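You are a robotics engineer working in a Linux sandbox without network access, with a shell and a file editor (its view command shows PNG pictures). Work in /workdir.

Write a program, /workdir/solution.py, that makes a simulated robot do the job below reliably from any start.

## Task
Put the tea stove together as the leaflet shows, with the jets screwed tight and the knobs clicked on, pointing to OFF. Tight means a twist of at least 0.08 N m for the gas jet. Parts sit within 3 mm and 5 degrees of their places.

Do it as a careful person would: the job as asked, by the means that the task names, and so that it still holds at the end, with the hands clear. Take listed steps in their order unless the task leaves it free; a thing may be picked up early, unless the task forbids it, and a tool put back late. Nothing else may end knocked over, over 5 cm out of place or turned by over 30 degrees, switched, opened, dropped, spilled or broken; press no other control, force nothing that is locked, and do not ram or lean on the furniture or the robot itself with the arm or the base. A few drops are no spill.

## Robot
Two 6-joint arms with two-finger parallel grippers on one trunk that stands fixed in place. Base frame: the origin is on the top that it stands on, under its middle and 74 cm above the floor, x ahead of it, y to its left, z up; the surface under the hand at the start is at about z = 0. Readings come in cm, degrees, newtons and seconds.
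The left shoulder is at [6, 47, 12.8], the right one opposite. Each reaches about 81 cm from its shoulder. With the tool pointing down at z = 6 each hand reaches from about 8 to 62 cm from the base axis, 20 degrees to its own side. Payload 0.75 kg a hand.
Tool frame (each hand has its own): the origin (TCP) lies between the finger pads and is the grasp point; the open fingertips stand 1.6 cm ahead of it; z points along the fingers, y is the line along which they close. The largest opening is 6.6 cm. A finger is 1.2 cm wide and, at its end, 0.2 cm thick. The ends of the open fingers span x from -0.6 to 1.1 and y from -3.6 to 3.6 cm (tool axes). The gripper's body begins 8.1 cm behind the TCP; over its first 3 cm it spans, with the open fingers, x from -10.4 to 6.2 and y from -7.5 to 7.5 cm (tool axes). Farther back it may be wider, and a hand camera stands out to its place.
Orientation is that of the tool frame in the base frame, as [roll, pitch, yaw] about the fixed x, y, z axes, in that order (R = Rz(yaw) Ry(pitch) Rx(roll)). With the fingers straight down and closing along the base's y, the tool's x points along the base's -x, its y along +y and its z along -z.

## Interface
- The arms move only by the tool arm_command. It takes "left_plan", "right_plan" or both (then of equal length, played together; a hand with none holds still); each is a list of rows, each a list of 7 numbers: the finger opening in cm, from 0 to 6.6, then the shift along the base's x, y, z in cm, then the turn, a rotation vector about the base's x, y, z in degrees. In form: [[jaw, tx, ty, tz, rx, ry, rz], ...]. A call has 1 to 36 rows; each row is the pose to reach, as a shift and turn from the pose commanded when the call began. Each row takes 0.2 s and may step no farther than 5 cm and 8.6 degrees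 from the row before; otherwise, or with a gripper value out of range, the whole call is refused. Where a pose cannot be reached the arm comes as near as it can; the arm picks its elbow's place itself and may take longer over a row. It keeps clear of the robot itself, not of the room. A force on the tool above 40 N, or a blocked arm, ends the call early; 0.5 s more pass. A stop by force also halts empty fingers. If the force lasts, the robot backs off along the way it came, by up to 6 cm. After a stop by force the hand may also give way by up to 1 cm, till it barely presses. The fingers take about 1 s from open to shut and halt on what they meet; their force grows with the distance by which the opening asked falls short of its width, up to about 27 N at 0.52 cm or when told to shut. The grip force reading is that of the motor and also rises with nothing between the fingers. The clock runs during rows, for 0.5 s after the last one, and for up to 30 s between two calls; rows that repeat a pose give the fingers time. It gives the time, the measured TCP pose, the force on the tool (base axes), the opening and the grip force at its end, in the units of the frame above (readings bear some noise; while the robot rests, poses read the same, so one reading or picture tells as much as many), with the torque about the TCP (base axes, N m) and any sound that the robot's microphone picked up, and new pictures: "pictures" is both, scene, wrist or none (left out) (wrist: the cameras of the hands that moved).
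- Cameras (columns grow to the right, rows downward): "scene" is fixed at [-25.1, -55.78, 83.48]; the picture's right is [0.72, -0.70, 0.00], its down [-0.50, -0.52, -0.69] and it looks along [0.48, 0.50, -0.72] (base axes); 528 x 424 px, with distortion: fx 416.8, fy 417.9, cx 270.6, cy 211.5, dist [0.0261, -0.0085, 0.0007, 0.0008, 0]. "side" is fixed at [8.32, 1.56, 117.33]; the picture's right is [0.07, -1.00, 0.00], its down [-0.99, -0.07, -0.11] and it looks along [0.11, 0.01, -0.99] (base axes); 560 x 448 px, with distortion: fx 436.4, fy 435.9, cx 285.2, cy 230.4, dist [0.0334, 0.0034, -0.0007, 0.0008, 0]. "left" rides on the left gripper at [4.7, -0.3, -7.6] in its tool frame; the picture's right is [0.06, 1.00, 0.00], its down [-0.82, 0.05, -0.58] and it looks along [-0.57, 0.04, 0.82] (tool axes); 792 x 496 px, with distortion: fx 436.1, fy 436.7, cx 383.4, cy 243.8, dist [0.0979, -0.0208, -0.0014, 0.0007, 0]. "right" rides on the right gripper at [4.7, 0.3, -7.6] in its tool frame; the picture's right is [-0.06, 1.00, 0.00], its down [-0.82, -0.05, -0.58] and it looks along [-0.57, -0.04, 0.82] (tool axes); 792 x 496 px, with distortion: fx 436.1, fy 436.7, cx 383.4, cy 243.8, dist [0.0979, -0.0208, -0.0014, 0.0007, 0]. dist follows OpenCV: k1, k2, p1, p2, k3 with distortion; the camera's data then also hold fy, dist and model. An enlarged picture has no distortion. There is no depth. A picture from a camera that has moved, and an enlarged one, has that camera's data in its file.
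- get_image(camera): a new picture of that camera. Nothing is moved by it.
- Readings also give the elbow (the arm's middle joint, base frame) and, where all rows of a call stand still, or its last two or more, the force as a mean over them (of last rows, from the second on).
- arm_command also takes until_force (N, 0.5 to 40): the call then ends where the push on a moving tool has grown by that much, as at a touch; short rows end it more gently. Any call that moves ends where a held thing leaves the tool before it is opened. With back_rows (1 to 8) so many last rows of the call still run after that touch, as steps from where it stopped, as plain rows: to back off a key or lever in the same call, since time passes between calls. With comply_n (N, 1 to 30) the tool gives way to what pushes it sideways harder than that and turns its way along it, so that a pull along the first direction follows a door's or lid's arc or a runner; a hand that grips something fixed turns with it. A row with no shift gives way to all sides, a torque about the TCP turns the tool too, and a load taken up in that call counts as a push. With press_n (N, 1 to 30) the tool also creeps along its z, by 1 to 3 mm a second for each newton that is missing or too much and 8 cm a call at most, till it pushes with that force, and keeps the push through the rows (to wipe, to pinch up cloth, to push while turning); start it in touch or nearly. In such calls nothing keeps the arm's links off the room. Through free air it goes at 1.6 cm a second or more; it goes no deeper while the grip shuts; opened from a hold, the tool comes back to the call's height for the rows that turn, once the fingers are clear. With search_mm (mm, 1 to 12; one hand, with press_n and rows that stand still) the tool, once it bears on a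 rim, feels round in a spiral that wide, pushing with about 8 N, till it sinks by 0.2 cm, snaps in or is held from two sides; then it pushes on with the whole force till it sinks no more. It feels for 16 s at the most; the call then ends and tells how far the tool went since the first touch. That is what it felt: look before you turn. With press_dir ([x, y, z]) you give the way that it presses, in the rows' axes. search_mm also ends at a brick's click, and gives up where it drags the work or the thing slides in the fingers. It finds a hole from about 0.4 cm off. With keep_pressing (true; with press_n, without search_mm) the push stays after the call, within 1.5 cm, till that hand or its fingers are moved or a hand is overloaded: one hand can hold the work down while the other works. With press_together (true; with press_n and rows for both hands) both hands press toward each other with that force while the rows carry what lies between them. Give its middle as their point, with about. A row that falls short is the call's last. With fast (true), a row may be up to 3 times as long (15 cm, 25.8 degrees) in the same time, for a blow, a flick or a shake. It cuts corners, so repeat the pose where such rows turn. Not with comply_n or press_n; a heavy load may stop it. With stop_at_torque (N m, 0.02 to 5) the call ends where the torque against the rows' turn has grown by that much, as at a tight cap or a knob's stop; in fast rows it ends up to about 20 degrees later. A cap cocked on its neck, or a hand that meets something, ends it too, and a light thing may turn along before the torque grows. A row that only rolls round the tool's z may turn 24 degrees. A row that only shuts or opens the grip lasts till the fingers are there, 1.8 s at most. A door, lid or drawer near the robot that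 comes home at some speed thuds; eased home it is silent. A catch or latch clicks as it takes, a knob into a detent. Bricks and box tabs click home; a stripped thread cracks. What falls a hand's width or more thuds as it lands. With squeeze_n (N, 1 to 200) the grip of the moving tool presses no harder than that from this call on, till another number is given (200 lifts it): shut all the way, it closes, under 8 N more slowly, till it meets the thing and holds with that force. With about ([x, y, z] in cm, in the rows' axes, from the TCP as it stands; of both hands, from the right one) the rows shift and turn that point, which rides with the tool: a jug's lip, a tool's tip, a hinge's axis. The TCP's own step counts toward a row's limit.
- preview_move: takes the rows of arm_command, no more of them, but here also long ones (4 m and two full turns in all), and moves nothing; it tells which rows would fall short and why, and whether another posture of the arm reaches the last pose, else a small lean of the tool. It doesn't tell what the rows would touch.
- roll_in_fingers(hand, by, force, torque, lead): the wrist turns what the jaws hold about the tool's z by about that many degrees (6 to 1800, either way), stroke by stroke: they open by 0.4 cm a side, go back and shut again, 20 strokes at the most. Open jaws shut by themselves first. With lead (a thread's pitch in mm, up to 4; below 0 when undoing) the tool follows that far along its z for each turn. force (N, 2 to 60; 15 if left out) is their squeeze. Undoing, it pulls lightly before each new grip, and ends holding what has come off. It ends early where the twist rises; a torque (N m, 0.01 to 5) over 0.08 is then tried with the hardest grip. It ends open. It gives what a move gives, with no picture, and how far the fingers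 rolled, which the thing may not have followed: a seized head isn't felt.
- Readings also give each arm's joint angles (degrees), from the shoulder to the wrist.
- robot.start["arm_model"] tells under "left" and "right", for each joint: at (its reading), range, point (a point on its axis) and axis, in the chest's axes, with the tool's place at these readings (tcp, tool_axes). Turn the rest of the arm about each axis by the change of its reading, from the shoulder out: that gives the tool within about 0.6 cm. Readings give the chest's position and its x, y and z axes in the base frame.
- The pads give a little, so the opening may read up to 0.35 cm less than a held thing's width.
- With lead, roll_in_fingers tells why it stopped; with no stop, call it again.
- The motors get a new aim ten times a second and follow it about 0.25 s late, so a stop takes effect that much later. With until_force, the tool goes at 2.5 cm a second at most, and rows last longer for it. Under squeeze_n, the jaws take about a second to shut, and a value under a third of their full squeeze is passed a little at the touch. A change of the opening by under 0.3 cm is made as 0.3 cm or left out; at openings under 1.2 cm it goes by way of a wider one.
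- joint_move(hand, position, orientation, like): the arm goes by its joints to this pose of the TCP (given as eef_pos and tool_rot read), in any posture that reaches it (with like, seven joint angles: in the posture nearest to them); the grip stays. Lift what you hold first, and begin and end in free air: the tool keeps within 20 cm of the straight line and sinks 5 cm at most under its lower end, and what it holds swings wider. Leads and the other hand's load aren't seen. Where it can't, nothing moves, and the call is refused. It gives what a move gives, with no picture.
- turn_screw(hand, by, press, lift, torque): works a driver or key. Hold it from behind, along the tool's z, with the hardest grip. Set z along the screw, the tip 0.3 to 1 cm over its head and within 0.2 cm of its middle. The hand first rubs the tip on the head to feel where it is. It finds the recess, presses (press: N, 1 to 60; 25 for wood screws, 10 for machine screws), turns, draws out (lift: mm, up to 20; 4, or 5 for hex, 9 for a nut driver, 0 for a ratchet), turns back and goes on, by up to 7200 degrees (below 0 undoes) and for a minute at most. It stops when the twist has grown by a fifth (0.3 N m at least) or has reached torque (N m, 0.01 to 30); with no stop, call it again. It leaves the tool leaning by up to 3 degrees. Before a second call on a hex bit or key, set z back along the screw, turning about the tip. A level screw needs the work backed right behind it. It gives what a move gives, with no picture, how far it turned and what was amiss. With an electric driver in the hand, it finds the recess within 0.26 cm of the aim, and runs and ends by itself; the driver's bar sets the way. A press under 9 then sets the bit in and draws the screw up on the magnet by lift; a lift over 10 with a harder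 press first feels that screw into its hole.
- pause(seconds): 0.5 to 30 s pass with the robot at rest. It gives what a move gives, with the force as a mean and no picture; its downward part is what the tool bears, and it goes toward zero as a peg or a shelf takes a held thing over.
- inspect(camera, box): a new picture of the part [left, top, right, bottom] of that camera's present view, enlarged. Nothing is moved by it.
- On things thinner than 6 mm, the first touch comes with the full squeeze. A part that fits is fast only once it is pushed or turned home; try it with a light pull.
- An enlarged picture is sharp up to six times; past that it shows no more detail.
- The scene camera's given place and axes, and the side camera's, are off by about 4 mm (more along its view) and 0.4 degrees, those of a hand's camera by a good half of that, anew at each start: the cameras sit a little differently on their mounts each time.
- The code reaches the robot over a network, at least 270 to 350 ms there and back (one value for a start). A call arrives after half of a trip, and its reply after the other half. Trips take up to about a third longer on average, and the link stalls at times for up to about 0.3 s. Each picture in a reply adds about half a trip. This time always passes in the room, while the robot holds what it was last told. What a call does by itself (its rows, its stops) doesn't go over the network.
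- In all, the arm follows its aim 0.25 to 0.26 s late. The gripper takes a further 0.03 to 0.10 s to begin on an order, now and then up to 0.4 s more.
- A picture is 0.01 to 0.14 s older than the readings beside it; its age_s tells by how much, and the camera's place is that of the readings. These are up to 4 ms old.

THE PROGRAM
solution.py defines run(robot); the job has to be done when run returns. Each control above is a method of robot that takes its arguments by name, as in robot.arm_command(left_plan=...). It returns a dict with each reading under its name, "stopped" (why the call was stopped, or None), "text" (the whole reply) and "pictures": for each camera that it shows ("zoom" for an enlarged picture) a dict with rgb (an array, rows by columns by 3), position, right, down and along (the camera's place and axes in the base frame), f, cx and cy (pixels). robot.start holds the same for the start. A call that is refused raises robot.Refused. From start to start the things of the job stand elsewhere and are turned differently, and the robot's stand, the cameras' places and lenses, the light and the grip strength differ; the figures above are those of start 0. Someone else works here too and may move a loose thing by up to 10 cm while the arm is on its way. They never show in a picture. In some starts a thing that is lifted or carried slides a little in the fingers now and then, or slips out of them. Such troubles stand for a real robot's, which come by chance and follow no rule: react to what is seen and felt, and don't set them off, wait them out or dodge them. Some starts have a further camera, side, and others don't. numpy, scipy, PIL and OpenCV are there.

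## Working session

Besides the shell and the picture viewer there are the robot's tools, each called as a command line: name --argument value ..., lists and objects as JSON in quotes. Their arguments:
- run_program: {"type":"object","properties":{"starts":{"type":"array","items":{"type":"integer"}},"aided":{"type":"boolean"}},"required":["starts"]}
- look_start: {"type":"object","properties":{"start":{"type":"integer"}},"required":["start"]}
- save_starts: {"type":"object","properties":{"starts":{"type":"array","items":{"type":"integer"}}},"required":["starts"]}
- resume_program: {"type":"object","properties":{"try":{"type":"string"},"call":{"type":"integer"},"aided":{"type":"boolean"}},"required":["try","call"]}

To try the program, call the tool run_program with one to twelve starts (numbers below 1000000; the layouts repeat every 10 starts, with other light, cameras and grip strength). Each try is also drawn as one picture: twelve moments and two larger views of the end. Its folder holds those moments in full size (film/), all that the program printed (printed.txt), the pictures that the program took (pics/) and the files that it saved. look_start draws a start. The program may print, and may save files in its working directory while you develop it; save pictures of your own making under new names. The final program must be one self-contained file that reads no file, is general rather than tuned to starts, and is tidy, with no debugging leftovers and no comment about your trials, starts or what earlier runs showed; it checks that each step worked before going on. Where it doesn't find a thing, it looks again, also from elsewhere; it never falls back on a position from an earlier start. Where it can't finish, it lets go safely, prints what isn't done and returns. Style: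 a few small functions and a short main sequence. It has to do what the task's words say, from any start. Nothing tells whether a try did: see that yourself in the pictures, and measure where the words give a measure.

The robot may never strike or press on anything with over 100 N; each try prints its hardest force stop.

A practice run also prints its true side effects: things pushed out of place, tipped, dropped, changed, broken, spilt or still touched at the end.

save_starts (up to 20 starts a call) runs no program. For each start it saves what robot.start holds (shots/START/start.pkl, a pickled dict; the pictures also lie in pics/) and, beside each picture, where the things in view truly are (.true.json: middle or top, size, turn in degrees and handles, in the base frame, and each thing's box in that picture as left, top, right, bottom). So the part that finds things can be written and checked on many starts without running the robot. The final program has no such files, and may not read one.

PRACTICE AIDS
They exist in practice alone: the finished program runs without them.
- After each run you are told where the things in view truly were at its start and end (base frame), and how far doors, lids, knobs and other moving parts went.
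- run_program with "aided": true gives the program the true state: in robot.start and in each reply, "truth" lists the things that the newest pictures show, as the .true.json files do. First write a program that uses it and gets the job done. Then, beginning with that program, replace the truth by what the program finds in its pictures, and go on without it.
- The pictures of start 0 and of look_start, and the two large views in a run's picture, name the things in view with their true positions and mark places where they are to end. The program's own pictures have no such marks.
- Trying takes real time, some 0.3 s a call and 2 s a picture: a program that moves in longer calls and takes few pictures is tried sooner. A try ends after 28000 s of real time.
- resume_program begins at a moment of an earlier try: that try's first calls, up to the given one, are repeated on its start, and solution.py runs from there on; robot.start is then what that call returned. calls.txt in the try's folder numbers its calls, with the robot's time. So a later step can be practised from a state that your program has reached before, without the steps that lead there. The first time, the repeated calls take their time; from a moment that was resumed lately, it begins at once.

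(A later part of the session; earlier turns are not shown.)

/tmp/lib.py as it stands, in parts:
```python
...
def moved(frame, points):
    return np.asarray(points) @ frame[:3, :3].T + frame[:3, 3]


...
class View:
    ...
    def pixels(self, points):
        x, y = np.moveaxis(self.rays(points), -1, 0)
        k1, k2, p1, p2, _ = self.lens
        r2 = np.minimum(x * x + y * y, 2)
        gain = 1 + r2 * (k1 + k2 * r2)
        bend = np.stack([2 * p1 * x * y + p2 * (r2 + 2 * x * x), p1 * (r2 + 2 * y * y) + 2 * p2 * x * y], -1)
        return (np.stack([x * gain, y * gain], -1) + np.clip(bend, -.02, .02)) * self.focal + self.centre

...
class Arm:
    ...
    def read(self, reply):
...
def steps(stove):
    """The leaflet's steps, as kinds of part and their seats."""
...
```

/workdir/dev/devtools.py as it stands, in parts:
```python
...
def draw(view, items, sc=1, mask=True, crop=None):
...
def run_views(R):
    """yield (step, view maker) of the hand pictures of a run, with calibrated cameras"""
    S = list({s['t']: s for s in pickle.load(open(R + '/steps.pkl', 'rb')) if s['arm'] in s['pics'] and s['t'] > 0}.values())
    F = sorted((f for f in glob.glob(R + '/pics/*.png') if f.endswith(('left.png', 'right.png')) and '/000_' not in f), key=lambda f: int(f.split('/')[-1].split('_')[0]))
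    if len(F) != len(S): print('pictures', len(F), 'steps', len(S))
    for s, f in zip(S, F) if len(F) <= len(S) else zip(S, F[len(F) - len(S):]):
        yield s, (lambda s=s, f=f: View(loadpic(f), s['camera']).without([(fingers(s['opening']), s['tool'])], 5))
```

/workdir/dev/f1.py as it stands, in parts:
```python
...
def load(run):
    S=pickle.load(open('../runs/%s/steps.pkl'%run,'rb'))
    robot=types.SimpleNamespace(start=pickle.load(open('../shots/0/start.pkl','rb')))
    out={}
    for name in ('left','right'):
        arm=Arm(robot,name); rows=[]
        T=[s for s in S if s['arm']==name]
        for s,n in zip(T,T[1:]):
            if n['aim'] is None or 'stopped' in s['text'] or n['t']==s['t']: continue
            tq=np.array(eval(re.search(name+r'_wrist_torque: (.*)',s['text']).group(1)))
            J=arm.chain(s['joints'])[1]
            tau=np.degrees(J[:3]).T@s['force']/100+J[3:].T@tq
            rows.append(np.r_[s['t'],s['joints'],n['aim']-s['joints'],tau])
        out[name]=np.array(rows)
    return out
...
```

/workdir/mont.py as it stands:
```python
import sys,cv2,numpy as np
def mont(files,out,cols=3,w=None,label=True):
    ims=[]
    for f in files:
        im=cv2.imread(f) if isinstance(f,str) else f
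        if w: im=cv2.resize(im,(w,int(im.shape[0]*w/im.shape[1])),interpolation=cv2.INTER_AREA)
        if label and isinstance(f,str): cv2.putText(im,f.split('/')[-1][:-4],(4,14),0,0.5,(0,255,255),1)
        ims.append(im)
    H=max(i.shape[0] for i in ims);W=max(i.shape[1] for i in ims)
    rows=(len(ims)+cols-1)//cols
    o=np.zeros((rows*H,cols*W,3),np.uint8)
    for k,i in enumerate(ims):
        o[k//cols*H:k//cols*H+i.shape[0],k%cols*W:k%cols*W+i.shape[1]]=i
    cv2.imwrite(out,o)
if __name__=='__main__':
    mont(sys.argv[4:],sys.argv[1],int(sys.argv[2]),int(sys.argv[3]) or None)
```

run_program --starts '[30,31,32,33,34,35,36,37,38,39]'

```text
start 30: the program ran to its end; ended at 1370 s after 724 calls; force stops 0; side effects: none; picture: runs/035_start30/film.png
truly, at the start (base frame, cm): pan support middle [35.1, 32.7, 3.3], turned -142.0 degrees; mixer cup middle [9.7, 23.4, 1.5], turned 100.0 degrees; large flame crown middle [6.3, -32.3, 1.0], turned 170.0 degrees; large burner cap middle [22.5, 50.7, 0.9], turned 11.0 degrees; pan support middle [47.0, -26.6, 3.3], turned 16.0 degrees; mixer cup middle [26.1, -33.1, 1.5], turned 5.0 degrees; small flame crown middle [8.3, 12.4, 1.0], turned -176.0 degrees; small burner cap middle [24.5, -24.2, 0.9], turned -174.0 degrees; spill pan middle [14.3, -3.7, 1.3], turned -106.0 degrees; gas jet middle [15.0, 6.9, 0.8], turned 169.0 degrees; gas knob middle [28.8, 19.2, 1.3], turned 160.0 degrees; gas jet middle [33.1, -32.5, 0.8], turned -31.0 degrees; gas knob middle [10.7, -15.4, 1.3], turned -150.0 degrees
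truly, at the end (base frame, cm): pan support middle [35.1, 32.7, 3.3], turned -142.0 degrees; mixer cup middle [36.9, 8.5, 7.0], turned 125.0 degrees; large flame crown middle [6.3, -32.3, 1.0], turned 170.0 degrees; large burner cap middle [22.5, 50.7, 0.9], turned 11.0 degrees; pan support middle [47.0, -26.6, 3.3], turned 16.0 degrees; mixer cup middle [36.9, -8.5, 7.0], turned 20.0 degrees; small flame crown middle [8.3, 12.4, 1.0], turned -176.0 degrees; small burner cap middle [24.5, -24.2, 0.9], turned -174.0 degrees; spill pan middle [14.3, -3.7, 1.3], turned -106.0 degrees; gas jet middle [36.9, 8.5, 6.7], turned -1.0 degrees; gas knob middle [28.8, 19.2, 1.3], turned 160.0 degrees; gas jet middle [36.9, -8.5, 6.7], turned -11.0 degrees; gas knob middle [10.7, -15.4, 1.3], turned -150.0 degrees
No large flame crown was found.
TROUBLE 4 large flame crown
real 1420s, cpu 98s, sim 1370s, calls 740

start 31: the program ran to its end; ended at 1952 s after 1222 calls; force stops 0; side effects: none; picture: runs/035_start31/film.png
truly, at the start (base frame, cm): pan support middle [49.2, 31.7, 3.3], turned 128.0 degrees; mixer cup middle [20.2, 30.1, 1.5], turned 53.0 degrees; large flame crown middle [16.6, -31.2, 1.0], turned 156.0 degrees; large burner cap middle [53.6, 46.7, 0.9], turned -110.0 degrees; pan support middle [36.7, -29.4, 3.3], turned 100.0 degrees; mixer cup middle [34.6, -46.8, 1.5], turned -84.0 degrees; small flame crown middle [42.9, 52.3, 1.0], turned 62.0 degrees; small burner cap middle [20.3, -44.0, 0.9], turned 3.0 degrees; spill pan middle [19.0, -0.4, 1.3], turned -79.0 degrees; gas jet middle [23.7, 13.5, 0.8], turned -168.0 degrees; gas knob middle [33.2, 30.1, 1.3], turned -54.0 degrees; gas jet middle [54.4, -15.6,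 0.8], turned -73.0 degrees; gas knob middle [19.7, -14.6, 1.3], turned -42.0 degrees
truly, at the end (base frame, cm): pan support middle [41.9, 13.4, 8.3], turned 91.0 degrees; mixer cup middle [41.9, 13.6, 7.0], turned 57.0 degrees; large flame crown middle [41.9, 13.5, 8.7], turned -131.0 degrees; large burner cap middle [41.9, 13.5, 9.9], turned -167.0 degrees; pan support middle [41.9, -3.6, 8.3], turned 90.0 degrees; mixer cup middle [41.9, -3.5, 7.0], turned -43.0 degrees; small flame crown middle [42.0, -3.6, 8.7], turned 72.0 degrees; small burner cap middle [42.0, -3.5, 9.9], turned -44.0 degrees; spill pan middle [32.7, 4.9, 1.6], turned -90.0 degrees; gas jet middle [41.9, 13.5, 6.7], turned 5.0 degrees; gas knob middle [31.9, 19.0, 6.4], turned -90.0 degrees; gas jet middle [41.9, -3.5, 6.7], turned -34.0 degrees; gas knob middle [31.9, -9.0, 6.4], turned -90.0 degrees
Trying again, as the gas jet is not where it was.
Trying again, as the left arm stopped: stopped in row 4 (left hand): the held thing left the tool; the commanded pose is now the measured one.
ALL DONE
real 1973s, cpu 68s, sim 1952s, calls 1238

start 32: the program ran to its end; ended at 1863 s after 1227 calls; force stops 0; side effects: none; picture: runs/035_start32/film.png
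truly, at the start (base frame, cm): pan support middle [45.1, 21.3, 3.3], turned 126.0 degrees; mixer cup middle [21.1, 17.9, 1.5], turned -56.0 degrees; large flame crown middle [31.5, -50.8, 1.0], turned -22.0 degrees; large burner cap middle [43.3, 41.5, 0.9], turned -96.0 degrees; pan support middle [49.0, -37.7, 3.3], turned -50.0 degrees; mixer cup middle [42.0, -55.6, 1.5], turned 39.0 degrees; small flame crown middle [33.4, 38.4, 1.0], turned -17.0 degrees; small burner cap middle [32.1, -29.3, 0.9], turned 55.0 degrees; spill pan middle [18.5, -25.2, 1.3], turned 41.0 degrees; gas jet middle [25.1, 7.0, 0.8], turned 107.0 degrees; gas knob middle [26.8, -6.0, 1.3], turned -132.0 degrees; gas jet middle [16.2, -3.9, 0.8], turned 16.0 degrees; gas knob middle [24.1, -13.9, 1.3], turned 66.0 degrees
truly, at the end (base frame, cm): pan support middle [45.1, 21.3, 3.3], turned 126.0 degrees; mixer cup middle [21.1, 17.9, 1.5], turned -56.0 degrees; large flame crown middle [31.5, -50.8, 1.0], turned -22.0 degrees; large burner cap middle [43.3, 41.5, 0.9], turned -96.0 degrees; pan support middle [49.0, -37.7, 3.3], turned -50.0 degrees; mixer cup middle [42.0, -55.6, 1.5], turned 39.0 degrees; small flame crown middle [33.4, 38.4, 1.0], turned -17.0 degrees; small burner cap middle [32.1, -29.3, 0.9], turned 55.0 degrees; spill pan middle [18.5, -25.2, 1.3], turned 41.0 degrees; gas jet middle [41.9, 3.5, 6.7], turned -176.0 degrees; gas knob middle [26.8, -6.0, 1.3], turned -132.0 degrees; gas jet middle [16.9, -11.6, 1.2], turned -119.0 degrees; gas knob middle [24.1, -13.9, 1.3], turned 66.0 degrees
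Trying again, as the gas jet is not where it was.
Trying again, as the gas jet does not go into its seat.
Trying again, as the gas jet does not go into its seat.
Trying again, as the gas jet does not go into its seat.
Trying again, as the gas jet does not go into its seat.
Trying again, as the gas jet does not go into its seat.
Trying again, as the gas jet does not go into its seat.
Trying again, as the gas jet does not go into its seat.
Trying again, as the gas jet does not go into its seat.
Trying again, as the gas jet does not go into its seat.
TROUBLE 1 gas jet
real 1998s, cpu 57s, sim 1863s, calls 1243

start 33: the program ran to its end; ended at 1899 s after 1145 calls; force stops 0; side effects: none; picture: runs/035_start33/film.png
truly, at the start (base frame, cm): pan support middle [45.4, 23.5, 3.3], turned 144.0 degrees; mixer cup middle [34.3, 39.3, 1.5], turned -64.0 degrees; large flame crown middle [17.4, -29.8, 1.0], turned 76.0 degrees; large burner cap middle [23.6, 6.2, 0.9], turned 91.0 degrees; pan support middle [52.8, -35.9, 3.3], turned -175.0 degrees; mixer cup middle [32.8, -31.8, 1.5], turned -91.0 degrees; small flame crown middle [21.5, 31.3, 1.0], turned 81.0 degrees; small burner cap middle [24.0, -46.1, 0.9], turned -157.0 degrees; spill pan middle [17.2, -9.6, 1.3], turned 93.0 degrees; gas jet middle [19.4, 18.0, 0.8], turned 147.0 degrees; gas knob middle [59.6, 2.8, 1.3], turned 53.0 degrees; gas jet middle [27.1, -14.2, 0.8], turned 94.0 degrees; gas knob middle [20.2, -19.8, 1.3], turned 19.0 degrees
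truly, at the end (base frame, cm): pan support middle [41.9, 3.6, 8.3], turned 90.0 degrees; mixer cup middle [41.9, 3.5, 7.0], turned -82.0 degrees; large flame crown middle [41.9, 3.5, 8.7], turned 176.0 degrees; large burner cap middle [41.9, 3.4, 9.9], turned 88.0 degrees; pan support middle [41.9, -13.5, 8.3], turned -180.0 degrees; mixer cup middle [42.0, -13.5, 7.0], turned -86.0 degrees; small flame crown middle [41.9, -13.6, 8.7], turned 3.0 degrees; small burner cap middle [41.9, -13.5, 9.9], turned 10.0 degrees; spill pan middle [32.7, -4.9, 1.6], turned -90.0 degrees; gas jet middle [41.9, 3.5, 6.7], turned -158.0 degrees; gas knob middle [31.9, 9.0, 6.4], turned -91.0 degrees; gas jet middle [41.9, -13.5, 6.7], turned -50.0 degrees; gas knob middle [31.9, -19.0, 6.4], turned -92.0 degrees
Trying again, as the large flame crown is not where it was.
ALL DONE
real 1909s, cpu 63s, sim 1899s, calls 1161

start 34: the program ran to its end; ended at 1375 s after 705 calls; force stops 0; side effects: none; picture: runs/035_start34/film.png
truly, at the start (base frame, cm): pan support middle [40.1, 27.5, 3.3], turned -163.0 degrees; mixer cup middle [12.6, 19.4, 1.5], turned -110.0 degrees; large flame crown middle [18.6, -31.0, 1.0], turned 174.0 degrees; large burner cap middle [42.0, 43.6, 0.9], turned -11.0 degrees; pan support middle [41.2, -28.8, 3.3], turned -82.0 degrees; mixer cup middle [38.4, -46.5, 1.5], turned 124.0 degrees; small flame crown middle [29.0, 50.7, 1.0], turned -166.0 degrees; small burner cap middle [20.0, -16.8, 0.9], turned 31.0 degrees; spill pan middle [15.7, 1.0, 1.3], turned -171.0 degrees; gas jet middle [17.3, 13.2, 0.8], turned 3.0 degrees; gas knob middle [8.7, -14.8, 1.3], turned 177.0 degrees; gas jet middle [26.9,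 -34.3, 0.8], turned -91.0 degrees; gas knob middle [12.7, -22.8, 1.3], turned -39.0 degrees
truly, at the end (base frame, cm): 
Trying again, as the gas jet is not where it was.
Trying again, as the right arm stopped: stopped in row 5 (right hand): the held thing left the tool; the commanded pose is now the measured one.
Trying again, as the mixer cup is not where it was.
Trying again, as the mixer cup is not where it was.
No mixer cup was found.
TROUBLE 3 mixer cup
real 1397s, cpu 107s, sim 1375s, calls 721

start 35: the program ran to its end; ended at 2026 s after 1208 calls; force stops 0; side effects: none; picture: runs/035_start35/film.png
truly, at the start (base frame, cm): pan support middle [52.3, 23.4, 3.3], turned 178.0 degrees; mixer cup middle [39.5, 17.9, 1.5], turned 23.0 degrees; large flame crown middle [8.6, -31.7, 1.0], turned -132.0 degrees; large burner cap middle [20.4, 13.1, 0.9], turned -160.0 degrees; pan support middle [46.5, -39.6, 3.3], turned 143.0 degrees; mixer cup middle [33.6, -54.9, 1.5], turned 110.0 degrees; small flame crown middle [31.0, 30.1, 1.0], turned 108.0 degrees; small burner cap middle [22.8, -35.6, 0.9], turned 102.0 degrees; spill pan middle [10.0, -14.3, 1.3], turned 23.0 degrees; gas jet middle [22.5, 3.3, 0.8], turned -49.0 degrees; gas knob middle [24.9, -12.3, 1.3], turned -85.0 degrees; gas jet middle [28.3, -40.7, 0.8], turned -2.0 degrees; gas knob middle [31.6, -30.1, 1.3], turned 118.0 degrees; leaflet middle [70.0, -18.3, 13.3], turned -95.0 degrees
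truly, at the end (base frame, cm): pan support middle [41.9, -1.4, 8.3], turned -180.0 degrees; mixer cup middle [41.9, -1.5, 7.0], turned 19.0 degrees; large flame crown middle [41.9, -1.6, 8.7], turned -15.0 degrees; large burner cap middle [41.9, -1.5, 9.9], turned -146.0 degrees; pan support middle [41.9, -18.5, 8.3], turned -180.0 degrees; mixer cup middle [41.9, -18.5, 7.0], turned 174.0 degrees; small flame crown middle [41.9, -18.5, 8.7], turned 47.0 degrees; small burner cap middle [41.9, -18.5, 9.9], turned 57.0 degrees; spill pan middle [32.7, -9.9, 1.6], turned -90.0 degrees; gas jet middle [41.9, -1.5, 6.7], turned -17.0 degrees; gas knob middle [31.9, 4.0, 6.4], turned -91.0 degrees; gas jet middle [41.9, -18.5, 6.7], turned 70.0 degrees; gas knob middle [31.9, -24.0, 6.4], turned -89.0 degrees
Trying again, as the small burner cap is not where it was.
ALL DONE
real 2014s, cpu 81s, sim 2025s, calls 1224

start 36: the program ran to its end; ended at 2109 s after 1243 calls; force stops 0; side effects: none; picture: runs/035_start36/film.png
truly, at the start (base frame, cm): pan support middle [42.4, 42.5, 3.3], turned 100.0 degrees; mixer cup middle [17.1, 29.3, 1.5], turned 160.0 degrees; large flame crown middle [9.4, -29.4, 1.0], turned 59.0 degrees; large burner cap middle [20.6, 50.5, 0.9], turned -154.0 degrees; pan support middle [33.7, -17.2, 3.3], turned 22.0 degrees; mixer cup middle [10.5, -4.4, 1.5], turned 165.0 degrees; small flame crown middle [40.1, 58.7, 1.0], turned 92.0 degrees; small burner cap middle [44.8, -32.9, 0.9], turned 62.0 degrees; spill pan middle [17.6, 6.7, 1.3], turned 63.0 degrees; gas jet middle [42.5, 31.1, 0.8], turned 158.0 degrees; gas knob middle [48.3, 22.7, 1.3], turned 86.0 degrees; gas jet middle [21.6, -14.6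, 0.8], turned -52.0 degrees; gas knob middle [38.7, -43.9, 1.3], turned 3.0 degrees
truly, at the end (base frame, cm): pan support middle [37.0, 18.4, 8.3], turned 90.0 degrees; mixer cup middle [36.9, 18.5, 7.0], turned 163.0 degrees; large flame crown middle [36.9, 18.5, 8.7], turned 105.0 degrees; large burner cap middle [36.9, 18.5, 9.9], turned 117.0 degrees; pan support middle [36.9, 1.5, 8.3], turned 0.0 degrees; mixer cup middle [36.9, 1.5, 7.0], turned 124.0 degrees; small flame crown middle [36.9, 1.5, 8.7], turned -3.0 degrees; small burner cap middle [36.9, 1.4, 9.9], turned 94.0 degrees; spill pan middle [27.7, 9.9, 1.6], turned -90.0 degrees; gas jet middle [36.9, 18.5, 6.7], turned -116.0 degrees; gas knob middle [26.9, 24.0, 6.4], turned -90.0 degrees; gas jet middle [36.9, 1.5, 6.7], turned -116.0 degrees; gas knob middle [26.9, -4.0, 6.4], turned -90.0 degrees
Trying again, as the gas knob is not where it was.
ALL DONE
real 2089s, cpu 107s, sim 2108s, calls 1259

start 37: the program ran to its end; ended at 1897 s after 1135 calls; force stops 0; side effects: none; picture: runs/035_start37/film.png
truly, at the start (base frame, cm): pan support middle [47.6, 25.6, 3.3], turned -11.0 degrees; mixer cup middle [26.2, 26.4, 1.5], turned -167.0 degrees; large flame crown middle [21.1, -57.0, 1.0], turned 108.0 degrees; large burner cap middle [32.3, 44.9, 0.9], turned 23.0 degrees; pan support middle [50.8, -39.6, 3.3], turned 56.0 degrees; mixer cup middle [13.7, -29.7, 1.5], turned 126.0 degrees; small flame crown middle [23.3, 34.8, 1.0], turned 72.0 degrees; small burner cap middle [34.3, -40.3, 0.9], turned 27.0 degrees; spill pan middle [20.4, -8.0, 1.3], turned -77.0 degrees; gas jet middle [25.6, 13.2, 0.8], turned -162.0 degrees; gas knob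 middle [22.8, 6.9, 1.3], turned -43.0 degrees; gas jet middle [16.2, 1.8, 0.8], turned 134.0 degrees; gas knob middle [23.1, -30.8, 1.3], turned 93.0 degrees
truly, at the end (base frame, cm): pan support middle [41.9, 3.4, 8.3], turned 0.0 degrees; mixer cup middle [41.9, 3.5, 7.0], turned -161.0 degrees; large flame crown middle [41.9, 3.5, 8.7], turned -27.0 degrees; large burner cap middle [41.9, 3.5, 9.9], turned -22.0 degrees; pan support middle [41.9, -13.4, 8.3], turned 90.0 degrees; mixer cup middle [41.9, -13.5, 7.0], turned -105.0 degrees; small flame crown middle [41.9, -13.5, 8.7], turned -29.0 degrees; small burner cap middle [41.9, -13.5, 9.9], turned 25.0 degrees; spill pan middle [32.7, -5.1, 1.6], turned -90.0 degrees; gas jet middle [41.9, 3.5, 6.7], turned 43.0 degrees; gas knob middle [31.9, 9.0, 6.4], turned -90.0 degrees; gas jet middle [41.9, -13.5, 6.7], turned 112.0 degrees; gas knob middle [31.9, -19.0, 6.4], turned -91.0 degrees
ALL DONE
real 1880s, cpu 83s, sim 1897s, calls 1151

start 38: the program ran to its end; ended at 2011 s after 1250 calls; force stops 0; side effects: none; picture: runs/035_start38/film.png
truly, at the start (base frame, cm): pan support middle [49.0, 35.8, 3.3], turned 17.0 degrees; mixer cup middle [26.9, 39.4, 1.5], turned 99.0 degrees; large flame crown middle [60.1, -32.9, 1.0], turned -90.0 degrees; large burner cap middle [15.1, 33.5, 0.9], turned 3.0 degrees; pan support middle [40.7, -22.8, 3.3], turned -90.0 degrees; mixer cup middle [18.1, 5.9, 1.5], turned -80.0 degrees; small flame crown middle [19.4, 19.2, 1.0], turned -106.0 degrees; small burner cap middle [42.7, -39.0, 0.9], turned 39.0 degrees; spill pan middle [26.1, -19.6, 1.3], turned 165.0 degrees; gas jet middle [36.7, 42.9, 0.8], turned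 -160.0 degrees; gas knob middle [24.5, 52.0, 1.3], turned 69.0 degrees; gas jet middle [36.1, -39.5, 0.8], turned -66.0 degrees; gas knob middle [25.9, -35.1, 1.3], turned 154.0 degrees
truly, at the end (base frame, cm): pan support middle [42.0, 13.4, 8.3], turned 1.0 degrees; mixer cup middle [41.9, 13.5, 7.0], turned 84.0 degrees; large flame crown middle [41.9, 13.5, 8.7], turned -57.0 degrees; large burner cap middle [41.9, 13.6, 9.9], turned 16.0 degrees; pan support middle [41.9, -3.6, 8.3], turned -90.0 degrees; mixer cup middle [41.9, -3.5, 7.0], turned -107.0 degrees; small flame crown middle [41.9, -3.5, 8.7], turned -98.0 degrees; small burner cap middle [41.9, -3.6, 9.9], turned 74.0 degrees; spill pan middle [32.7, 5.1, 1.6], turned -90.0 degrees; gas jet middle [41.9, 13.5, 6.7], turned 37.0 degrees; gas knob middle [31.9, 19.0, 6.4], turned -91.0 degrees; gas jet middle [41.9, -3.5, 6.7], turned 60.0 degrees; gas knob middle [31.9, -9.0, 6.4], turned -89.0 degrees
Trying again, as the gas jet is not where it was.
Trying again, as the large flame crown is not where it was.
ALL DONE
real 2061s, cpu 63s, sim 2011s, calls 1266

start 39: the program ran to its end; ended at 1718 s after 1047 calls; force stops 0; side effects: none; picture: runs/035_start39/film.png
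truly, at the start (base frame, cm): pan support middle [44.5, 30.7, 3.3], turned 18.0 degrees; mixer cup middle [29.1, 39.5, 1.5], turned -51.0 degrees; large flame crown middle [30.5, -54.3, 1.0], turned 144.0 degrees; large burner cap middle [40.3, 45.8, 0.9], turned -97.0 degrees; pan support middle [50.6, -35.4, 3.3], turned 155.0 degrees; mixer cup middle [53.0, -16.7, 1.5], turned -167.0 degrees; small flame crown middle [25.4, 1.9, 1.0], turned 1.0 degrees; small burner cap middle [31.5, -30.3, 0.9], turned -86.0 degrees; spill pan middle [18.7, -31.3, 1.3], turned 100.0 degrees; gas jet middle [25.2, -3.7, 0.8], turned 137.0 degrees; gas knob middle [16.5, 1.2, 1.3], turned -78.0 degrees; gas jet middle [34.2, -36.7, 0.8], turned 5.0 degrees; gas knob middle [21.3, -12.1, 1.3], turned -74.0 degrees; leaflet middle [71.7, 7.3, 13.3], turned -97.0 degrees
truly, at the end (base frame, cm): pan support middle [41.9, 3.5, 8.3], turned 0.0 degrees; mixer cup middle [41.9, 3.5, 7.0], turned -76.0 degrees; large flame crown middle [41.9, 3.5, 8.7], turned -76.0 degrees; large burner cap middle [41.9, 3.5, 9.9], turned -147.0 degrees; pan support middle [41.9, -13.5, 8.3], turned 180.0 degrees; mixer cup middle [42.0, -13.5, 7.0], turned 62.0 degrees; small flame crown middle [41.9, -13.4, 8.7], turned 40.0 degrees; small burner cap middle [41.9, -13.5, 9.9], turned -98.0 degrees; spill pan middle [32.7, -5.1, 1.6], turned -90.0 degrees; gas jet middle [41.9, 3.5, 6.7], turned -97.0 degrees; gas knob middle [31.9, 9.0, 6.4], turned -91.0 degrees; gas jet middle [41.9, -13.5, 6.7], turned 128.0 degrees; gas knob middle [31.9, -19.0, 6.4], turned -90.0 degrees
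ALL DONE
real 1735s, cpu 59s, sim 1718s, calls 1063
```

```bash
cd /workdir; c(){ sed -e 's/the commanded pose.*//' -e 's/  */ /g' | cut -c1-${1:-150}; }; echo == 30; grep -E "crown" runs/035_start30/notes.txt | c | head; echo == 32; sed -n '/STATE 1$/,$p' runs/035_start32/notes.txt | grep -E "plan|pick|held|RETRY|adv|again" | sed -e 's/\(adv *\[[^]]*\]\).*/\1/' | c 130 | head -32; echo == 34;  sed -n '/STATE 3$/,$p' runs/035_start34/notes.txt | grep -E "plan|pick|held|RETRY|again|cup" | c 130 | head -24
```

```text
== 30
 189.5 seen #6 1.7s small flame crown 7.9,12.5,1.1 q0.80; gas jet 14.7,6.9,0.8 q0.77; spill pan 13.8,-4.1,1.0 q0.86; mixer cup 9.4,23.5,1.5 q0.93
 838.2 seen #35 1.2s small flame crown 7.8,12.5,1.2 q0.90; mixer cup 9.3,23.4,1.5 q0.92
1220.7 seen #78 1.1s small flame crown 7.9,12.7,1.0 q0.93
1354.0 seen #92 1.7s small flame crown 7.9,12.5,1.1 q0.96
1354.0 TROUBLE 4 large flame crown
== 32
 559.6 plan gas jet right [16.31 -4.23 0.63] [76.65 44.25 1.81 30.26 0.01 -0. -0. ] [ 18.15 -12. 0.8 ]
 566.5 pick #26 q0.00 n47 s1.00 [-0.82 -0.79 0.17 -0. -0. -0. ]
 566.5 RETRY the gas jet is not where it was
 585.0 plan gas jet right [23.87 -9.8 0.76] [ 64.05 41.46 1.94 -44.92 0. 0. 0. ] [ 13. -17.15 0.8 ]
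 592.3 pick #28 q0.79 n43 s1.00 [ 0.01 0.08 -0.18 -0. 0.01 -2.81]
 601.9 adv [-0.03 0. -0.01 0.05 0.43 -0.12]
 614.8 held #29 q0.76 n25 s0.44 [-0.06 -0.03 -0.07 0.06 -0.03 0.21]
 626.8 adv [ 0.02 -0.27 0.12 -1.35 -0.3 -0.13]
 631.3 plan gas jet right [ 12.97 -15.7 0.67] [77.9 33.21 1.48 12.24 -0.29 40.65 -0.11] [ 13. -16. 0.]
 639.5 pick #30 q0.83 n41 s1.00 [ 0.03 -0.15 -0.12 -0.01 0.01 0.12]
 653.3 adv [-0. -0.03 -0.07 0.88 -0.03 0.26]
 670.1 held #31 q0.75 n28 s0.52 [-0.05 -0.17 0.24 0.04 1.09 -0.09]
 680.9 adv [ 0.01 -0.1 -0.04 -0.49 0.15 -0.11]
 685.2 plan gas jet right [ 13. -15.88 1.2 ] [77.38 31.97 2.32 12.73 0.16 -0.49 -0. ] seat
 697.9 pick #32 q0.92 n38 s1.00 [-0.47 0.17 0.19 -0.07 0.03 -2.19]
 707.4 adv [ 0.04 0.08 -0.05 0.14 0.18 -0.04]
 719.7 held #33 q1.00 n19 s0.39 [-0.01 0.03 -0.04 -0.32 -0.01 0.12]
 723.5 held #35 q0.84 n19 s0.39 [-0.01 0.01 0.02 -0.26 -0.1 0.74]
 733.2 adv [-0.03 -0. -1. -0.69 1.04 -0.02]
 737.1 held #37 q0.84 n19 s0.39 [-0.02 -0.01 0.02 -0.25 -0.09 0.55]
 738.6 held #39 q0.84 n19 s0.39 [-0. 0. -0. -0.09 -0.02 0.03]
 749.3 adv [-0.18 -0.18 -0.97 0.02 0.2 -0.21]
 753.2 held #41 q0.89 n19 s0.38 [ 0.07 -0. -0.1 0.19 0.21 -0.04]
 755.7 held #43 q0.85 n19 s0.39 [ 0.01 -0. -0.02 0.04 0.04 0.36]
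 762.1 adv [ 0.03 -0.03 -1.11 0.27 -0.1 -0.1 ]
 766.3 held #45 q0.91 n19 s0.39 [ 0. 0. -0. -0.03 -0.03 0.23]
 768.7 held #47 q0.84 n19 s0.39 [-0. -0. 0. 0.04 0. 0.25]
 774.1 adv [ 0. -0.03 -1.07 -0.22 0.11 -0.41]
 777.1 RETRY the gas jet does not go into its seat
 788.9 held #49 q0.92 n19 s0.38 [-0.01 0. 0. 0.31 0.06 -0.14]
 797.6 adv [-0.03 -0.06 -0.33 0.02 0.34 -0.14]
 812.7 plan gas jet right [ 13.11 -15.93 1.13] [77.21 31.94 2.26 28.79 0.02 -0. -0. ] seat
== 34
 816.7 seen #43 1.1s mixer cup 37.8,-46.5,1.4 q0.91
 816.7 plan mixer cup right [ 37.77 -46.52 1.37] [ 0.86 32.08 2.65 -0.96 -0.01 0.06 -0. ] seat
 823.6 pick #44 q0.90 n206 s1.00 [0. 0. 0.11 0.06 0.06 1.47]
 839.6 reply stopped in row 5 (right hand): the held thing left the tool; 
 839.6 RETRY the right arm stopped: stopped in row 5 (right hand): the held thing left the tool; 
 851.1 again #46 q0.15 n102 s1.00 [ 3.36 0.73 0. -0. -0. -0.67]
 859.7 seen #47 1.3s mixer cup 44.8,-43.1,1.5 q0.67
 866.7 seen #48 0.8s mixer cup 44.6,-43.1,1.2 q0.78
 866.7 plan mixer cup right [ 44.64 -43.05 1.17] [ 5.91 38.95 2.56 26.42 0.03 -12.07 -0. ] seat
 875.8 pick #49 q0.25 n196 s0.93 [-0.14 -0.3 -0.05 -0.04 0.11 0.88]
 875.8 RETRY the mixer cup is not where it was
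 886.4 again #51 q0.66 n106 s1.00 [ 0.07 -0.2 0.24 0.03 0. 6.45]
 894.8 seen #52 1.4s mixer cup 44.8,-43.1,1.5 q0.66
 902.6 seen #53 0.8s mixer cup 44.6,-43.0,1.2 q0.77
 902.6 plan mixer cup right [ 44.61 -43.02 1.21] [ 5.49 38.96 2.49 -62.61 -0.08 -0.05 0. ] seat
 911.1 pick #54 q0.41 n207 s1.00 [ 0.09 0.1 0.22 0.04 0.05 -1.77]
 911.1 RETRY the mixer cup is not where it was
 925.3 again #56 q0.64 n107 s1.00 [ 0.06 -0.22 0.24 0.02 -0.01 8.41]
 933.6 again #58 q0.62 n66 s1.00 [ 0.12 -0.01 0.26 0. -0.02 -1.34]
1025.2 seen #67 1.0s mixer cup 44.8,-43.1,1.5 q0.62
1079.0 again #74 q0.66 n106 s1.00 [-0.12 0.19 0.07 -0.03 0.02 6.86]
1086.4 again #76 q0.58 n65 s1.00 [-0.02 0.04 -0.02 0. -0.04 3.6 ]
1361.0 TROUBLE 3 mixer cup
```

```bash
cd /workdir; python3 mont.py /tmp/a.png 3 530 runs/035_start32/n028_pick.jpg runs/035_start32/n030_pick.jpg runs/035_start32/n032_pick.jpg runs/035_start32/n035_held.jpg runs/035_start34/n048_seen.jpg runs/035_start34/n049_pick.jpg; python3 - <<'EOF'
import cv2,numpy as np
ims=[]
for f,(x,y) in (('035_start32/n028_pick',(383,170)),('035_start32/n030_pick',(383,170)),('035_start32/n032_pick',(383,150)),('035_start32/n035_held',(383,170))):
    a=cv2.imread('/workdir/runs/'+f+'.jpg'); ims.append(cv2.resize(a[y-90:y+90,x-90:x+90],(397,397),interpolation=cv2.INTER_CUBIC))
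b=cv2.imread('/tmp/a.png'); r=np.hstack(ims); r=cv2.resize(r,(b.shape[1],int(397*b.shape[1]/r.shape[1])))
cv2.imwrite('/tmp/a.png',np.vstack([b,r]))
EOF
```

```text
(no output)
```

View /tmp/a.png

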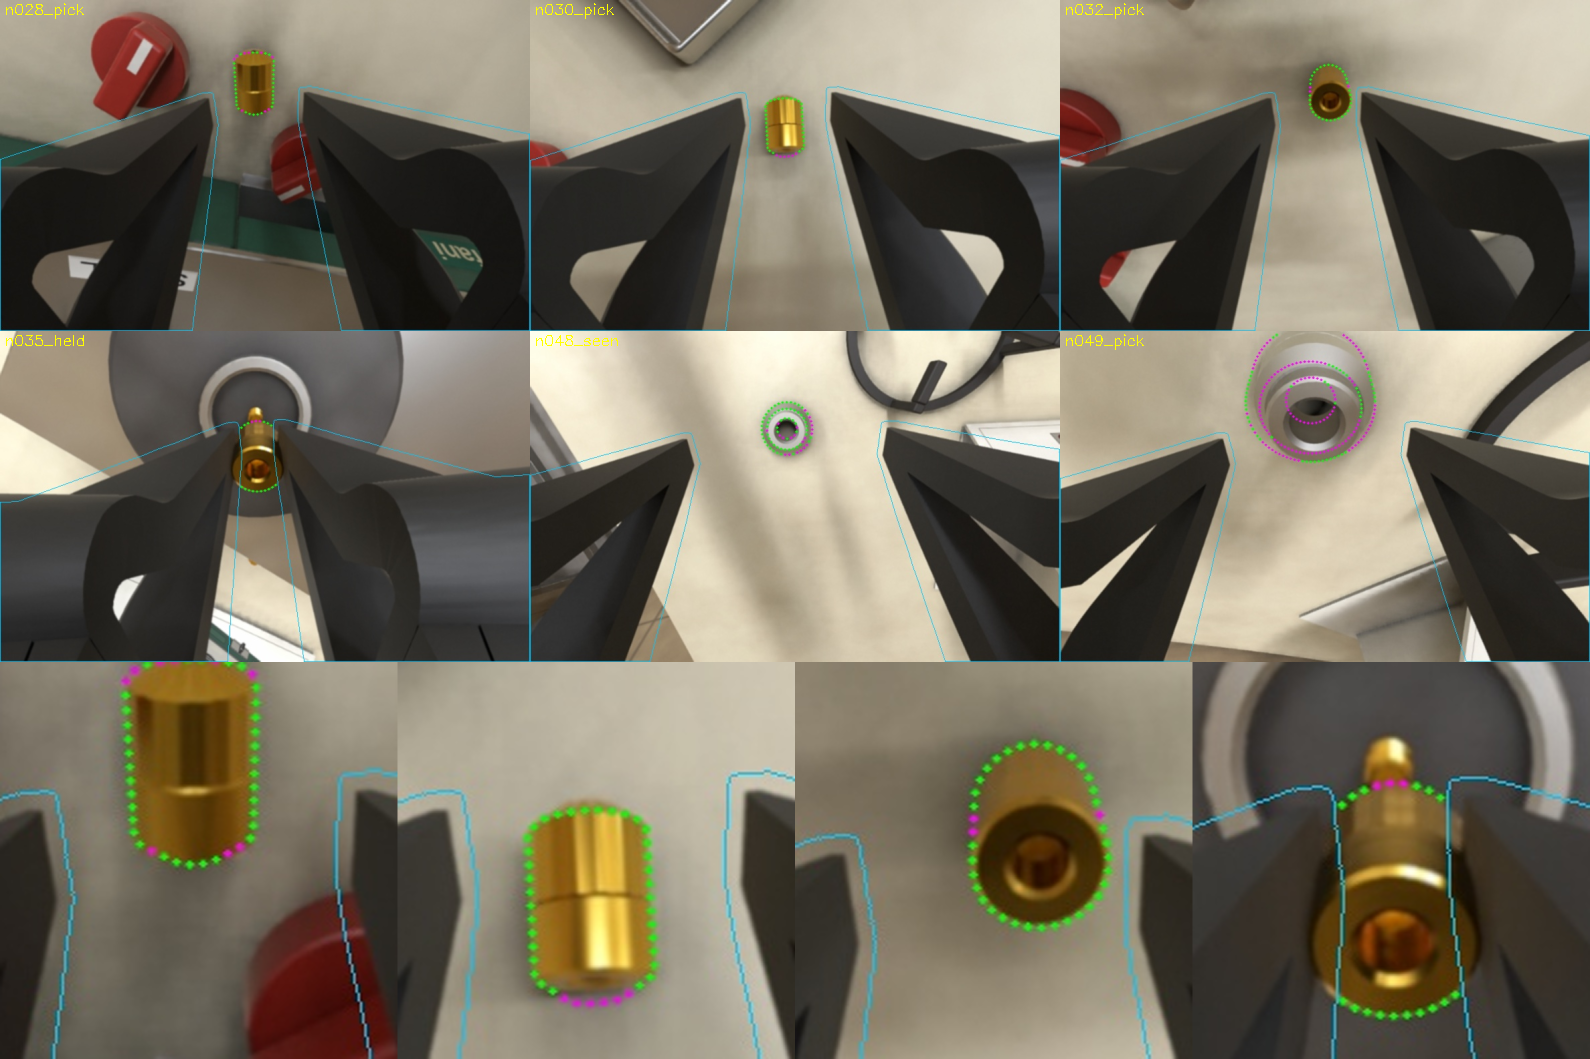

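```bash
cd /workdir; cat > dev/slips.py <<'EOF'
import pickle,glob,re,sys,numpy as np
np.set_printoptions(precision=1,suppress=True)
for f in sorted(sum((glob.glob('/workdir/runs/%s*/steps.pkl'%r) for r in sys.argv[1:]),[])):
    S=pickle.load(open(f,'rb')); N=open(f.replace('steps.pkl','notes.txt')).read().split('\n')
    for i,s in enumerate(S):
        if 'left the tool' in s['text']:
            pl=[l for l in N if ' plan ' in l and float(l.split()[0])<s['t']]
            g=[l for l in N if ' gripped ' in l and float(l.split()[0])<s['t']]
            if not g or s['t']-float(g[-1].split()[0])>30: continue
            print(f.split('/')[-2],'%.0f'%s['t'],len(g),' '.join(pl[-1].split()[2:5]),'dt %.1f'%(s['t']-float(g[-1].split()[0])),S[i-2]['tool'][:3,3],S[i-1]['tool'][:3,3],s['tool'][:3,3],re.findall(r'row \d+',s['text']),re.findall(r'heard.*',s['text']), '%.2f'%s['opening'])
    for l in N:
        m=re.search(r'held #\d+ q(\S+) .*\[(.*)\]',l)
        if m:
            v=np.array(m.group(2).split(),float)
            if (np.linalg.norm(v[3:])>4.5 or np.linalg.norm(v[:3])>.5) and float(m.group(1))>.45 and '034' not in f and '030' not in f:
                pl=[q for q in N if ' plan ' in q and float(q.split()[0])<float(l.split()[0])]
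                print('   slide',f.split('/')[-2],l.split()[0],' '.join(pl[-1].split()[2:5]),m.group(1),v)
EOF
python3 dev/slips.py 02 03 | cut -c1-200
```

```text
020_start1 917 10 large flame crown dt 4.6 [ 13.1 -12.4   3.4] [ 13.1 -12.5   6.6] [ 13.3 -12.6   7.1] ['row 1'] [] 0.00
   slide 024_start1 1251.4 pan support left 0.79 [ 0.8  0.1  0.7 -0.3  8.2  0.4]
   slide 025_start12 1647.1 small flame crown 0.72 [-0.4  0.   0.1 -1.  -4.7  2.3]
   slide 025_start14 3182.7 pan support right 0.75 [ 0.5  0.   0.4  0.3  4.4 -0.3]
   slide 025_start14 3197.5 pan support right 0.76 [ 0.7 -0.   0.4  0.1  6.4  0.1]
   slide 025_start14 3370.3 gas knob left 0.94 [ 0.2  0.  -0.1 -1.2  6.3  0.8]
   slide 025_start14 3507.0 gas knob right 0.93 [-0.1  0.  -0.1 -0.1 -5.   0.4]
   slide 025_start14 3590.2 gas knob right 0.91 [-0.2  0.  -0.2 -0.2 -8.2 -0.1]
   slide 025_start14 3675.0 gas knob right 0.92 [-0.2  0.  -0.1 -0.1 -7.6  0. ]
   slide 025_start14 3755.4 gas knob right 0.93 [-0.1 -0.  -0.1  0.2 -4.6  0.7]
   slide 025_start14 3922.8 gas knob right 0.89 [ -0.3   0.   -0.2  -0.1 -11.2   0.4]
   slide 025_start14 4012.2 gas knob right 0.92 [-0.2  0.  -0.2  0.  -8.   0.2]
   slide 025_start14 4101.5 gas knob right 0.91 [-0.2 -0.  -0.1  0.1 -6.1  0.4]
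   slide 025_start14 4178.9 gas knob right 0.91 [-0.2  0.  -0.1  0.  -7.   0.3]
   slide 025_start14 4259.1 gas knob right 0.92 [-0.2 -0.  -0.1  0.1 -6.6  0.4]
   slide 025_start14 4340.0 gas knob right 0.93 [-0.2 -0.  -0.1 -0.  -6.2  0.2]
025_start15 3354 22 small burner cap dt 3.8 [17.2 -7.7  2.2] [17.1 -7.8  4.1] [17.1 -7.6  7.5] ['row 3'] [] 0.00
025_start15 3459 24 pan support left dt 3.8 [49.4 26.5  6.8] [49.4 26.5  8.1] [49.7 26.4 13.3] ['row 4'] [] 0.00
   slide 025_start15 2250.1 large flame crown 0.81 [-0.1 -0.  -0.2  1.1 -7.4  1.2]
   slide 025_start15 3565.2 pan support right 0.80 [ 1.6  0.1  1.1 -0.5 15.6  0.4]
   slide 025_start15 3705.9 pan support right 0.83 [ 1.1  0.   0.8  0.1 11.3  0.3]
   slide 025_start15 3711.4 pan support right 0.66 [ 0.5 -0.   0.3 -0.1  4.   0. ]
   slide 025_start15 3802.2 pan support right 0.84 [ 1.9 -0.3  0.6  2.1 15.9 -0.3]
   slide 025_start15 3859.4 pan support right 0.79 [ 1.4  0.   1.   0.2 14.   0.4]
   slide 025_start15 3864.0 pan support right 0.68 [ 0.7 -0.   0.3 -0.3  5.8 -0.2]
   slide 025_start15 4661.7 spill pan right 1.00 [-0.9 -0.1 -0.7 -0.6 -1.3 -0.7]
   slide 025_start15 4755.0 spill pan right 0.98 [-0.2 -0.  -0.1  0.5 -7.9  0.2]
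   slide 025_start15 4772.9 spill pan right 0.93 [-0.6  0.  -0.1 -0.8 -5.3 -0.7]
   slide 025_start15 4796.4 spill pan right 0.92 [ -0.4   0.1  -0.1  -0.1 -13.   -0.8]
   slide 025_start15 4852.7 spill pan right 1.00 [ 0.4 -0.   0.9  1.   1.3  0.5]
   slide 025_start16 630.7 gas jet left 1.00 [-0.2  0.6  0.2 -0.  -1.5  0.6]
   slide 025_start16 1476.2 pan support left 0.79 [ 1.   0.   0.8 -0.4  8.6  0.4]
   slide 025_start16 1668.6 gas knob left 0.94 [ 0.2  0.  -0.1 -1.   4.4  0.8]
030_start21 411 3 gas jet left dt 2.5 [17.  19.9  2.3] [17.1 19.9  2.3] [17.  19.9  4.4] ['row 5'] [] 0.00
030_start22 924 4 gas jet right dt 4.6 [15.7 -3.7  2. ] [15.7 -3.8  3.7] [ 13.8 -12.7   4.8] ['row 6'] [] 0.00
030_start24 769 6 gas jet left dt 4.3 [21.  12.1  2.4] [20.9 11.9  4.4] [20.8 12.   9.2] ['row 5'] [] 0.00
030_start25 800 6 gas jet right dt 4.3 [ 25.  -28.5   2.2] [ 25.1 -28.3   4.2] [ 25.  -28.3  10. ] ['row 5'] [] 0.00
034_start25 1413 8 gas jet right dt 2.4 [41.9 -1.4  8.4] [41.8 -1.3  8.5] [41.7 -1.3 10.2] ['row 5'] [] 0.00
034_start25 1613 9 gas jet left dt 6.2 [35.5 13.8  3.5] [35.5 13.8  8. ] [36.5 31.3  8.3] ['row 9'] [] 0.00
035_start31 1266 13 small flame crown dt 2.3 [42.5 51.9  2.6] [42.5 51.9  2.5] [42.6 52.1  4.7] ['row 4'] [] 0.00
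   slide 035_start31 1149.8 large flame crown 0.73 [ 0.1  0.1 -0.1  1.  -5.5 -0.1]
   slide 035_start33 1132.4 small flame crown 0.70 [ 0.2  0.1 -0.  -0.5 15.4  2.8]
   slide 035_start33 1202.1 small flame crown 0.62 [-0.3 -0.   0.3  0.4  7.4 -1.3]
   slide 035_start33 1483.8 pan support right 0.82 [ 1.3  0.1  0.9  0.3 12.9  0.3]
   slide 035_start33 1488.3 pan support right 0.69 [ 0.5  0.   0.2 -0.   3.8 -0. ]
035_start34 840 7 mixer cup right dt 4.3 [ 38.2 -46.5   2.7] [ 38.2 -46.5   4.6] [ 38.2 -46.3  10.4] ['row 5'] [] 0.00
   slide 035_start35 1514.0 pan support left 0.85 [ 0.8 -0.   0.3  0.2  6.5  0. ]
   slide 035_start35 1589.0 pan support right 0.77 [ 0.7  0.1  0.5  0.   6.9 -0. ]
   slide 035_start36 1626.2 pan support left 0.72 [ 0.7  0.   0.6 -0.1  6.   0.4]
   slide 035_start37 652.0 gas jet right 0.97 [ 0.1 -0.5 -0.2  0.4  0.9 -0.2]
   slide 035_start38 1514.1 pan support left 0.76 [ 0.5  0.   0.5  0.3  4.4 -0.1]
   slide 035_start39 1320.2 pan support left 0.78 [ 1.  -0.1  0.4  0.2  8.7 -0.1]
   slide 035_start39 1399.2 pan support right 0.78 [ 1.9 -0.   1.2  0.  18.5 -0.1]
```

```bash
cd /workdir; cat dev/devtools.py | head -60; for r in 030_start20 034_start20 035_start30 025_start10; do echo $r $(grep -c "large flame crown" runs/$r/notes.txt); done; cat > dev/v1.py <<'EOF'
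import sys; from devtools import *
V=run_views(sys.argv[1]); P=np.array(list(map(float,sys.argv[2:5]))); ims=[]
for k,v in V:
    px=v.pixels(P)
    if 0<px[0]<792 and 0<px[1]<496 and moved(inv(v.camera),P)[2]>0:
        im=draw(v,[]); cv2.circle(im,tuple(int(a) for a in px),50,(0,0,255),1); cv2.putText(im,str(k),(10,40),0,1.2,(0,255,255),2); ims.append(cv2.resize(im,(396,248)))
print(len(ims)); ims=ims[:12]
while len(ims)%4: ims.append(0*ims[0])
cv2.imwrite('/tmp/a.png',np.vstack([np.hstack(ims[i:i+4]) for i in range(0,len(ims),4)]))
EOF
```

```text
import pickle, json, glob, sys, os
def loadpic(path):
    path = path[:-4] if path.endswith('.png') else path
    c = {k: (np.array(v) if isinstance(v, list) else v) for k, v in json.load(open(path + '.json')).items()}
    c['rgb'] = cv2.imread(path + '.png')[:, :, ::-1].copy()
    return c
def draw(view, items, sc=1, mask=True, crop=None):
    im = cv2.resize(np.clip(view.rgb[:, :, ::-1], 0, 255).astype(np.uint8), None, fx=sc, fy=sc, interpolation=cv2.INTER_CUBIC).copy()
    if mask:
        for c in cv2.findContours(view.hidden, cv2.RETR_LIST, cv2.CHAIN_APPROX_SIMPLE)[0]:
            cv2.polylines(im, [(c * sc).astype(np.int32)], True, (255, 200, 0), 1)
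    for shape, frame in items:
        rim, px, n, con, _ = view.edge_points(shape, frame)
        if not len(rim): continue
        e, w = view.nearest_edges(px, n, con, 2)
        for p, ee, ww in zip(px, e, w):
            q = ((p + .5) * sc - .5) * 16
            cv2.circle(im, (int(q[0]), int(q[1])), 18, (0, 255, 0) if ww > .4 and norm(ee - p) < 1.5 else (255, 0, 255), -1, cv2.LINE_AA, 4)
    return im
np.set_printoptions(precision=2, suppress=True, linewidth=200)
def rectify(view, frame, ax, ay, xs, ys, cell, grid=1):
    X, Y = np.meshgrid(np.arange(xs[0], xs[1], cell), np.arange(ys[0], ys[1], cell * np.sign(ys[1] - ys[0])))
    P = np.zeros(X.shape + (3,)); P[..., ax] = X; P[..., ay] = Y
    im = np.clip(view.sample(view.pixels(moved(frame, P)))[:, :, ::-1], 0, 255).astype(np.uint8).copy()
    o = im.copy()
    for x in np.arange(np.ceil(xs[0] / grid) * grid, xs[1], grid):
        u = int(round((x - xs[0]) / cell)); cv2.line(o, (u, 0), (u, 9999), (0, 255, 255), 1); cv2.putText(im, '%g' % x, (u, 12), 0, .4, (255, 255, 0)); cv2.putText(o, '%g' % x, (u, 12), 0, .4, (255, 255, 0))
    for y in np.arange(np.ceil(min(ys) / grid) * grid, max(ys), grid):
        u = int(round(abs(y - ys[0]) / cell)); cv2.line(o, (0, u), (9999, u), (0, 255, 255), 1); cv2.putText(im, '%g' % y, (0, u), 0, .4, (255, 255, 0)); cv2.putText(o, '%g' % y, (0, u), 0, .4, (255, 255, 0))
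    return cv2.addWeighted(im, .7, o, .3, 0)
def scatter(x, y, c, title, size=(300, 230), ylim=None):
    im = np.full((size[1], size[0], 3), 255, np.uint8)
    if len(x) < 2: return im
    (x0, x1), (y0, y1) = np.percentile(x, (0.5, 99.5)), ylim or np.percentile(y, (0.5, 99.5))
    U = lambda v: int(10 + (v - x0) / (x1 - x0 + 1e-9) * (size[0] - 20)); V = lambda v: int(size[1] - 16 - (v - y0) / (y1 - y0 + 1e-9) * (size[1] - 36))
    cv2.line(im, (U(0), 0), (U(0), 999), (200, 200, 200)); cv2.line(im, (0, V(0)), (999, V(0)), (200, 200, 200))
    col = cv2.applyColorMap(((c - c.min()) / (np.ptp(c) + 1e-9) * 255).astype(np.uint8)[:, None], cv2.COLORMAP_JET)[:, 0]
    for a, b, k in zip(x, y, col): cv2.circle(im, (U(a), V(b)), 2, tuple(map(int, k)), -1)
    cv2.putText(im, title, (3, 12), 0, .42, 0); cv2.putText(im, 'x %.2f..%.2f y %.2f..%.2f' % (x0, x1, y0, y1), (3, size[1] - 3), 0, .4, 0); cv2.rectangle(im, (0, 0), size, 0)
    return im
def run_views(R):
    """yield (step, view maker) of the hand pictures of a run, with calibrated cameras"""
    S = list({s['t']: s for s in pickle.load(open(R + '/steps.pkl', 'rb')) if s['arm'] in s['pics'] and s['t'] > 0}.values())
    F = sorted((f for f in glob.glob(R + '/pics/*.png') if f.endswith(('left.png', 'right.png')) and '/000_' not in f), key=lambda f: int(f.split('/')[-1].split('_')[0]))
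    if len(F) != len(S): print('pictures', len(F), 'steps', len(S))
    for s, f in zip(S, F) if len(F) <= len(S) else zip(S, F[len(F) - len(S):]):
        yield s, (lambda s=s, f=f: View(loadpic(f), s['camera']).without([(fingers(s['opening']), s['tool'])], 5))
030_start20 0
034_start20 1
035_start30 1
025_start10 0
```

```bash
cd /workdir/dev; head -12 p1.py; cat > v1.py <<'EOF'
import sys
exec(open('lib.py').read()); exec(open('devtools.py').read())
P=np.array(list(map(float,sys.argv[2:5]))); ims=[]
for k,(s,mk) in enumerate(run_views('../runs/'+sys.argv[1])):
    d=moved(inv(s['camera']),P)
    if d[2]>0 and abs(d[0]/d[2])<.85 and abs(d[1]/d[2])<.55:
        v=mk(); px=v.pixels(P)
        im=draw(v,[]); cv2.circle(im,tuple(int(a) for a in px),50,(0,0,255),2); cv2.putText(im,'%d %s %.0f'%(k,s['arm'],s['t']),(10,40),0,1.2,(0,255,255),2); ims.append(cv2.resize(im,(396,248)))
print(len(ims)); ims=ims[:12]
while len(ims)%4: ims.append(0*ims[0])
cv2.imwrite('/tmp/a.png',np.vstack([np.hstack(ims[i:i+4]) for i in range(0,len(ims),4)]))
EOF
python3 v1.py 035_start30 6.3 -32.3 1
```

```text
# offline planner test on the truth layouts
exec(open('lib.py').read()); exec(open('devtools.py').read())
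import time, types
ST={0:(34.6,0),4:(34.6,0),1:(39.5,5),8:(39.5,5),2:(39.5,-5),3:(39.5,-5),7:(39.5,-5),9:(39.5,-5),5:(39.5,-10),6:(34.6,10)}
K={k.name:k for k in KINDS}
def part_of(t):
    k=K[t['name']]; x,y=t['centre'][:2]; w=t['yaw']
    return Part(k, lying(x,y,w+180) if k is JET else flat(x,y,0,w+90)@flat(-3.17,0) if k is PAN else flat(x,y,0,w+{KNOB:90,SUPPORT:45}.get(k,0)))
def bench_of(s):
    th={}
    for f in glob.glob(f'../shots/{s}/pics/*.true.json'):
        for t in json.load(open(f))['things']: th[tuple(t['centre'])]=t
11
```

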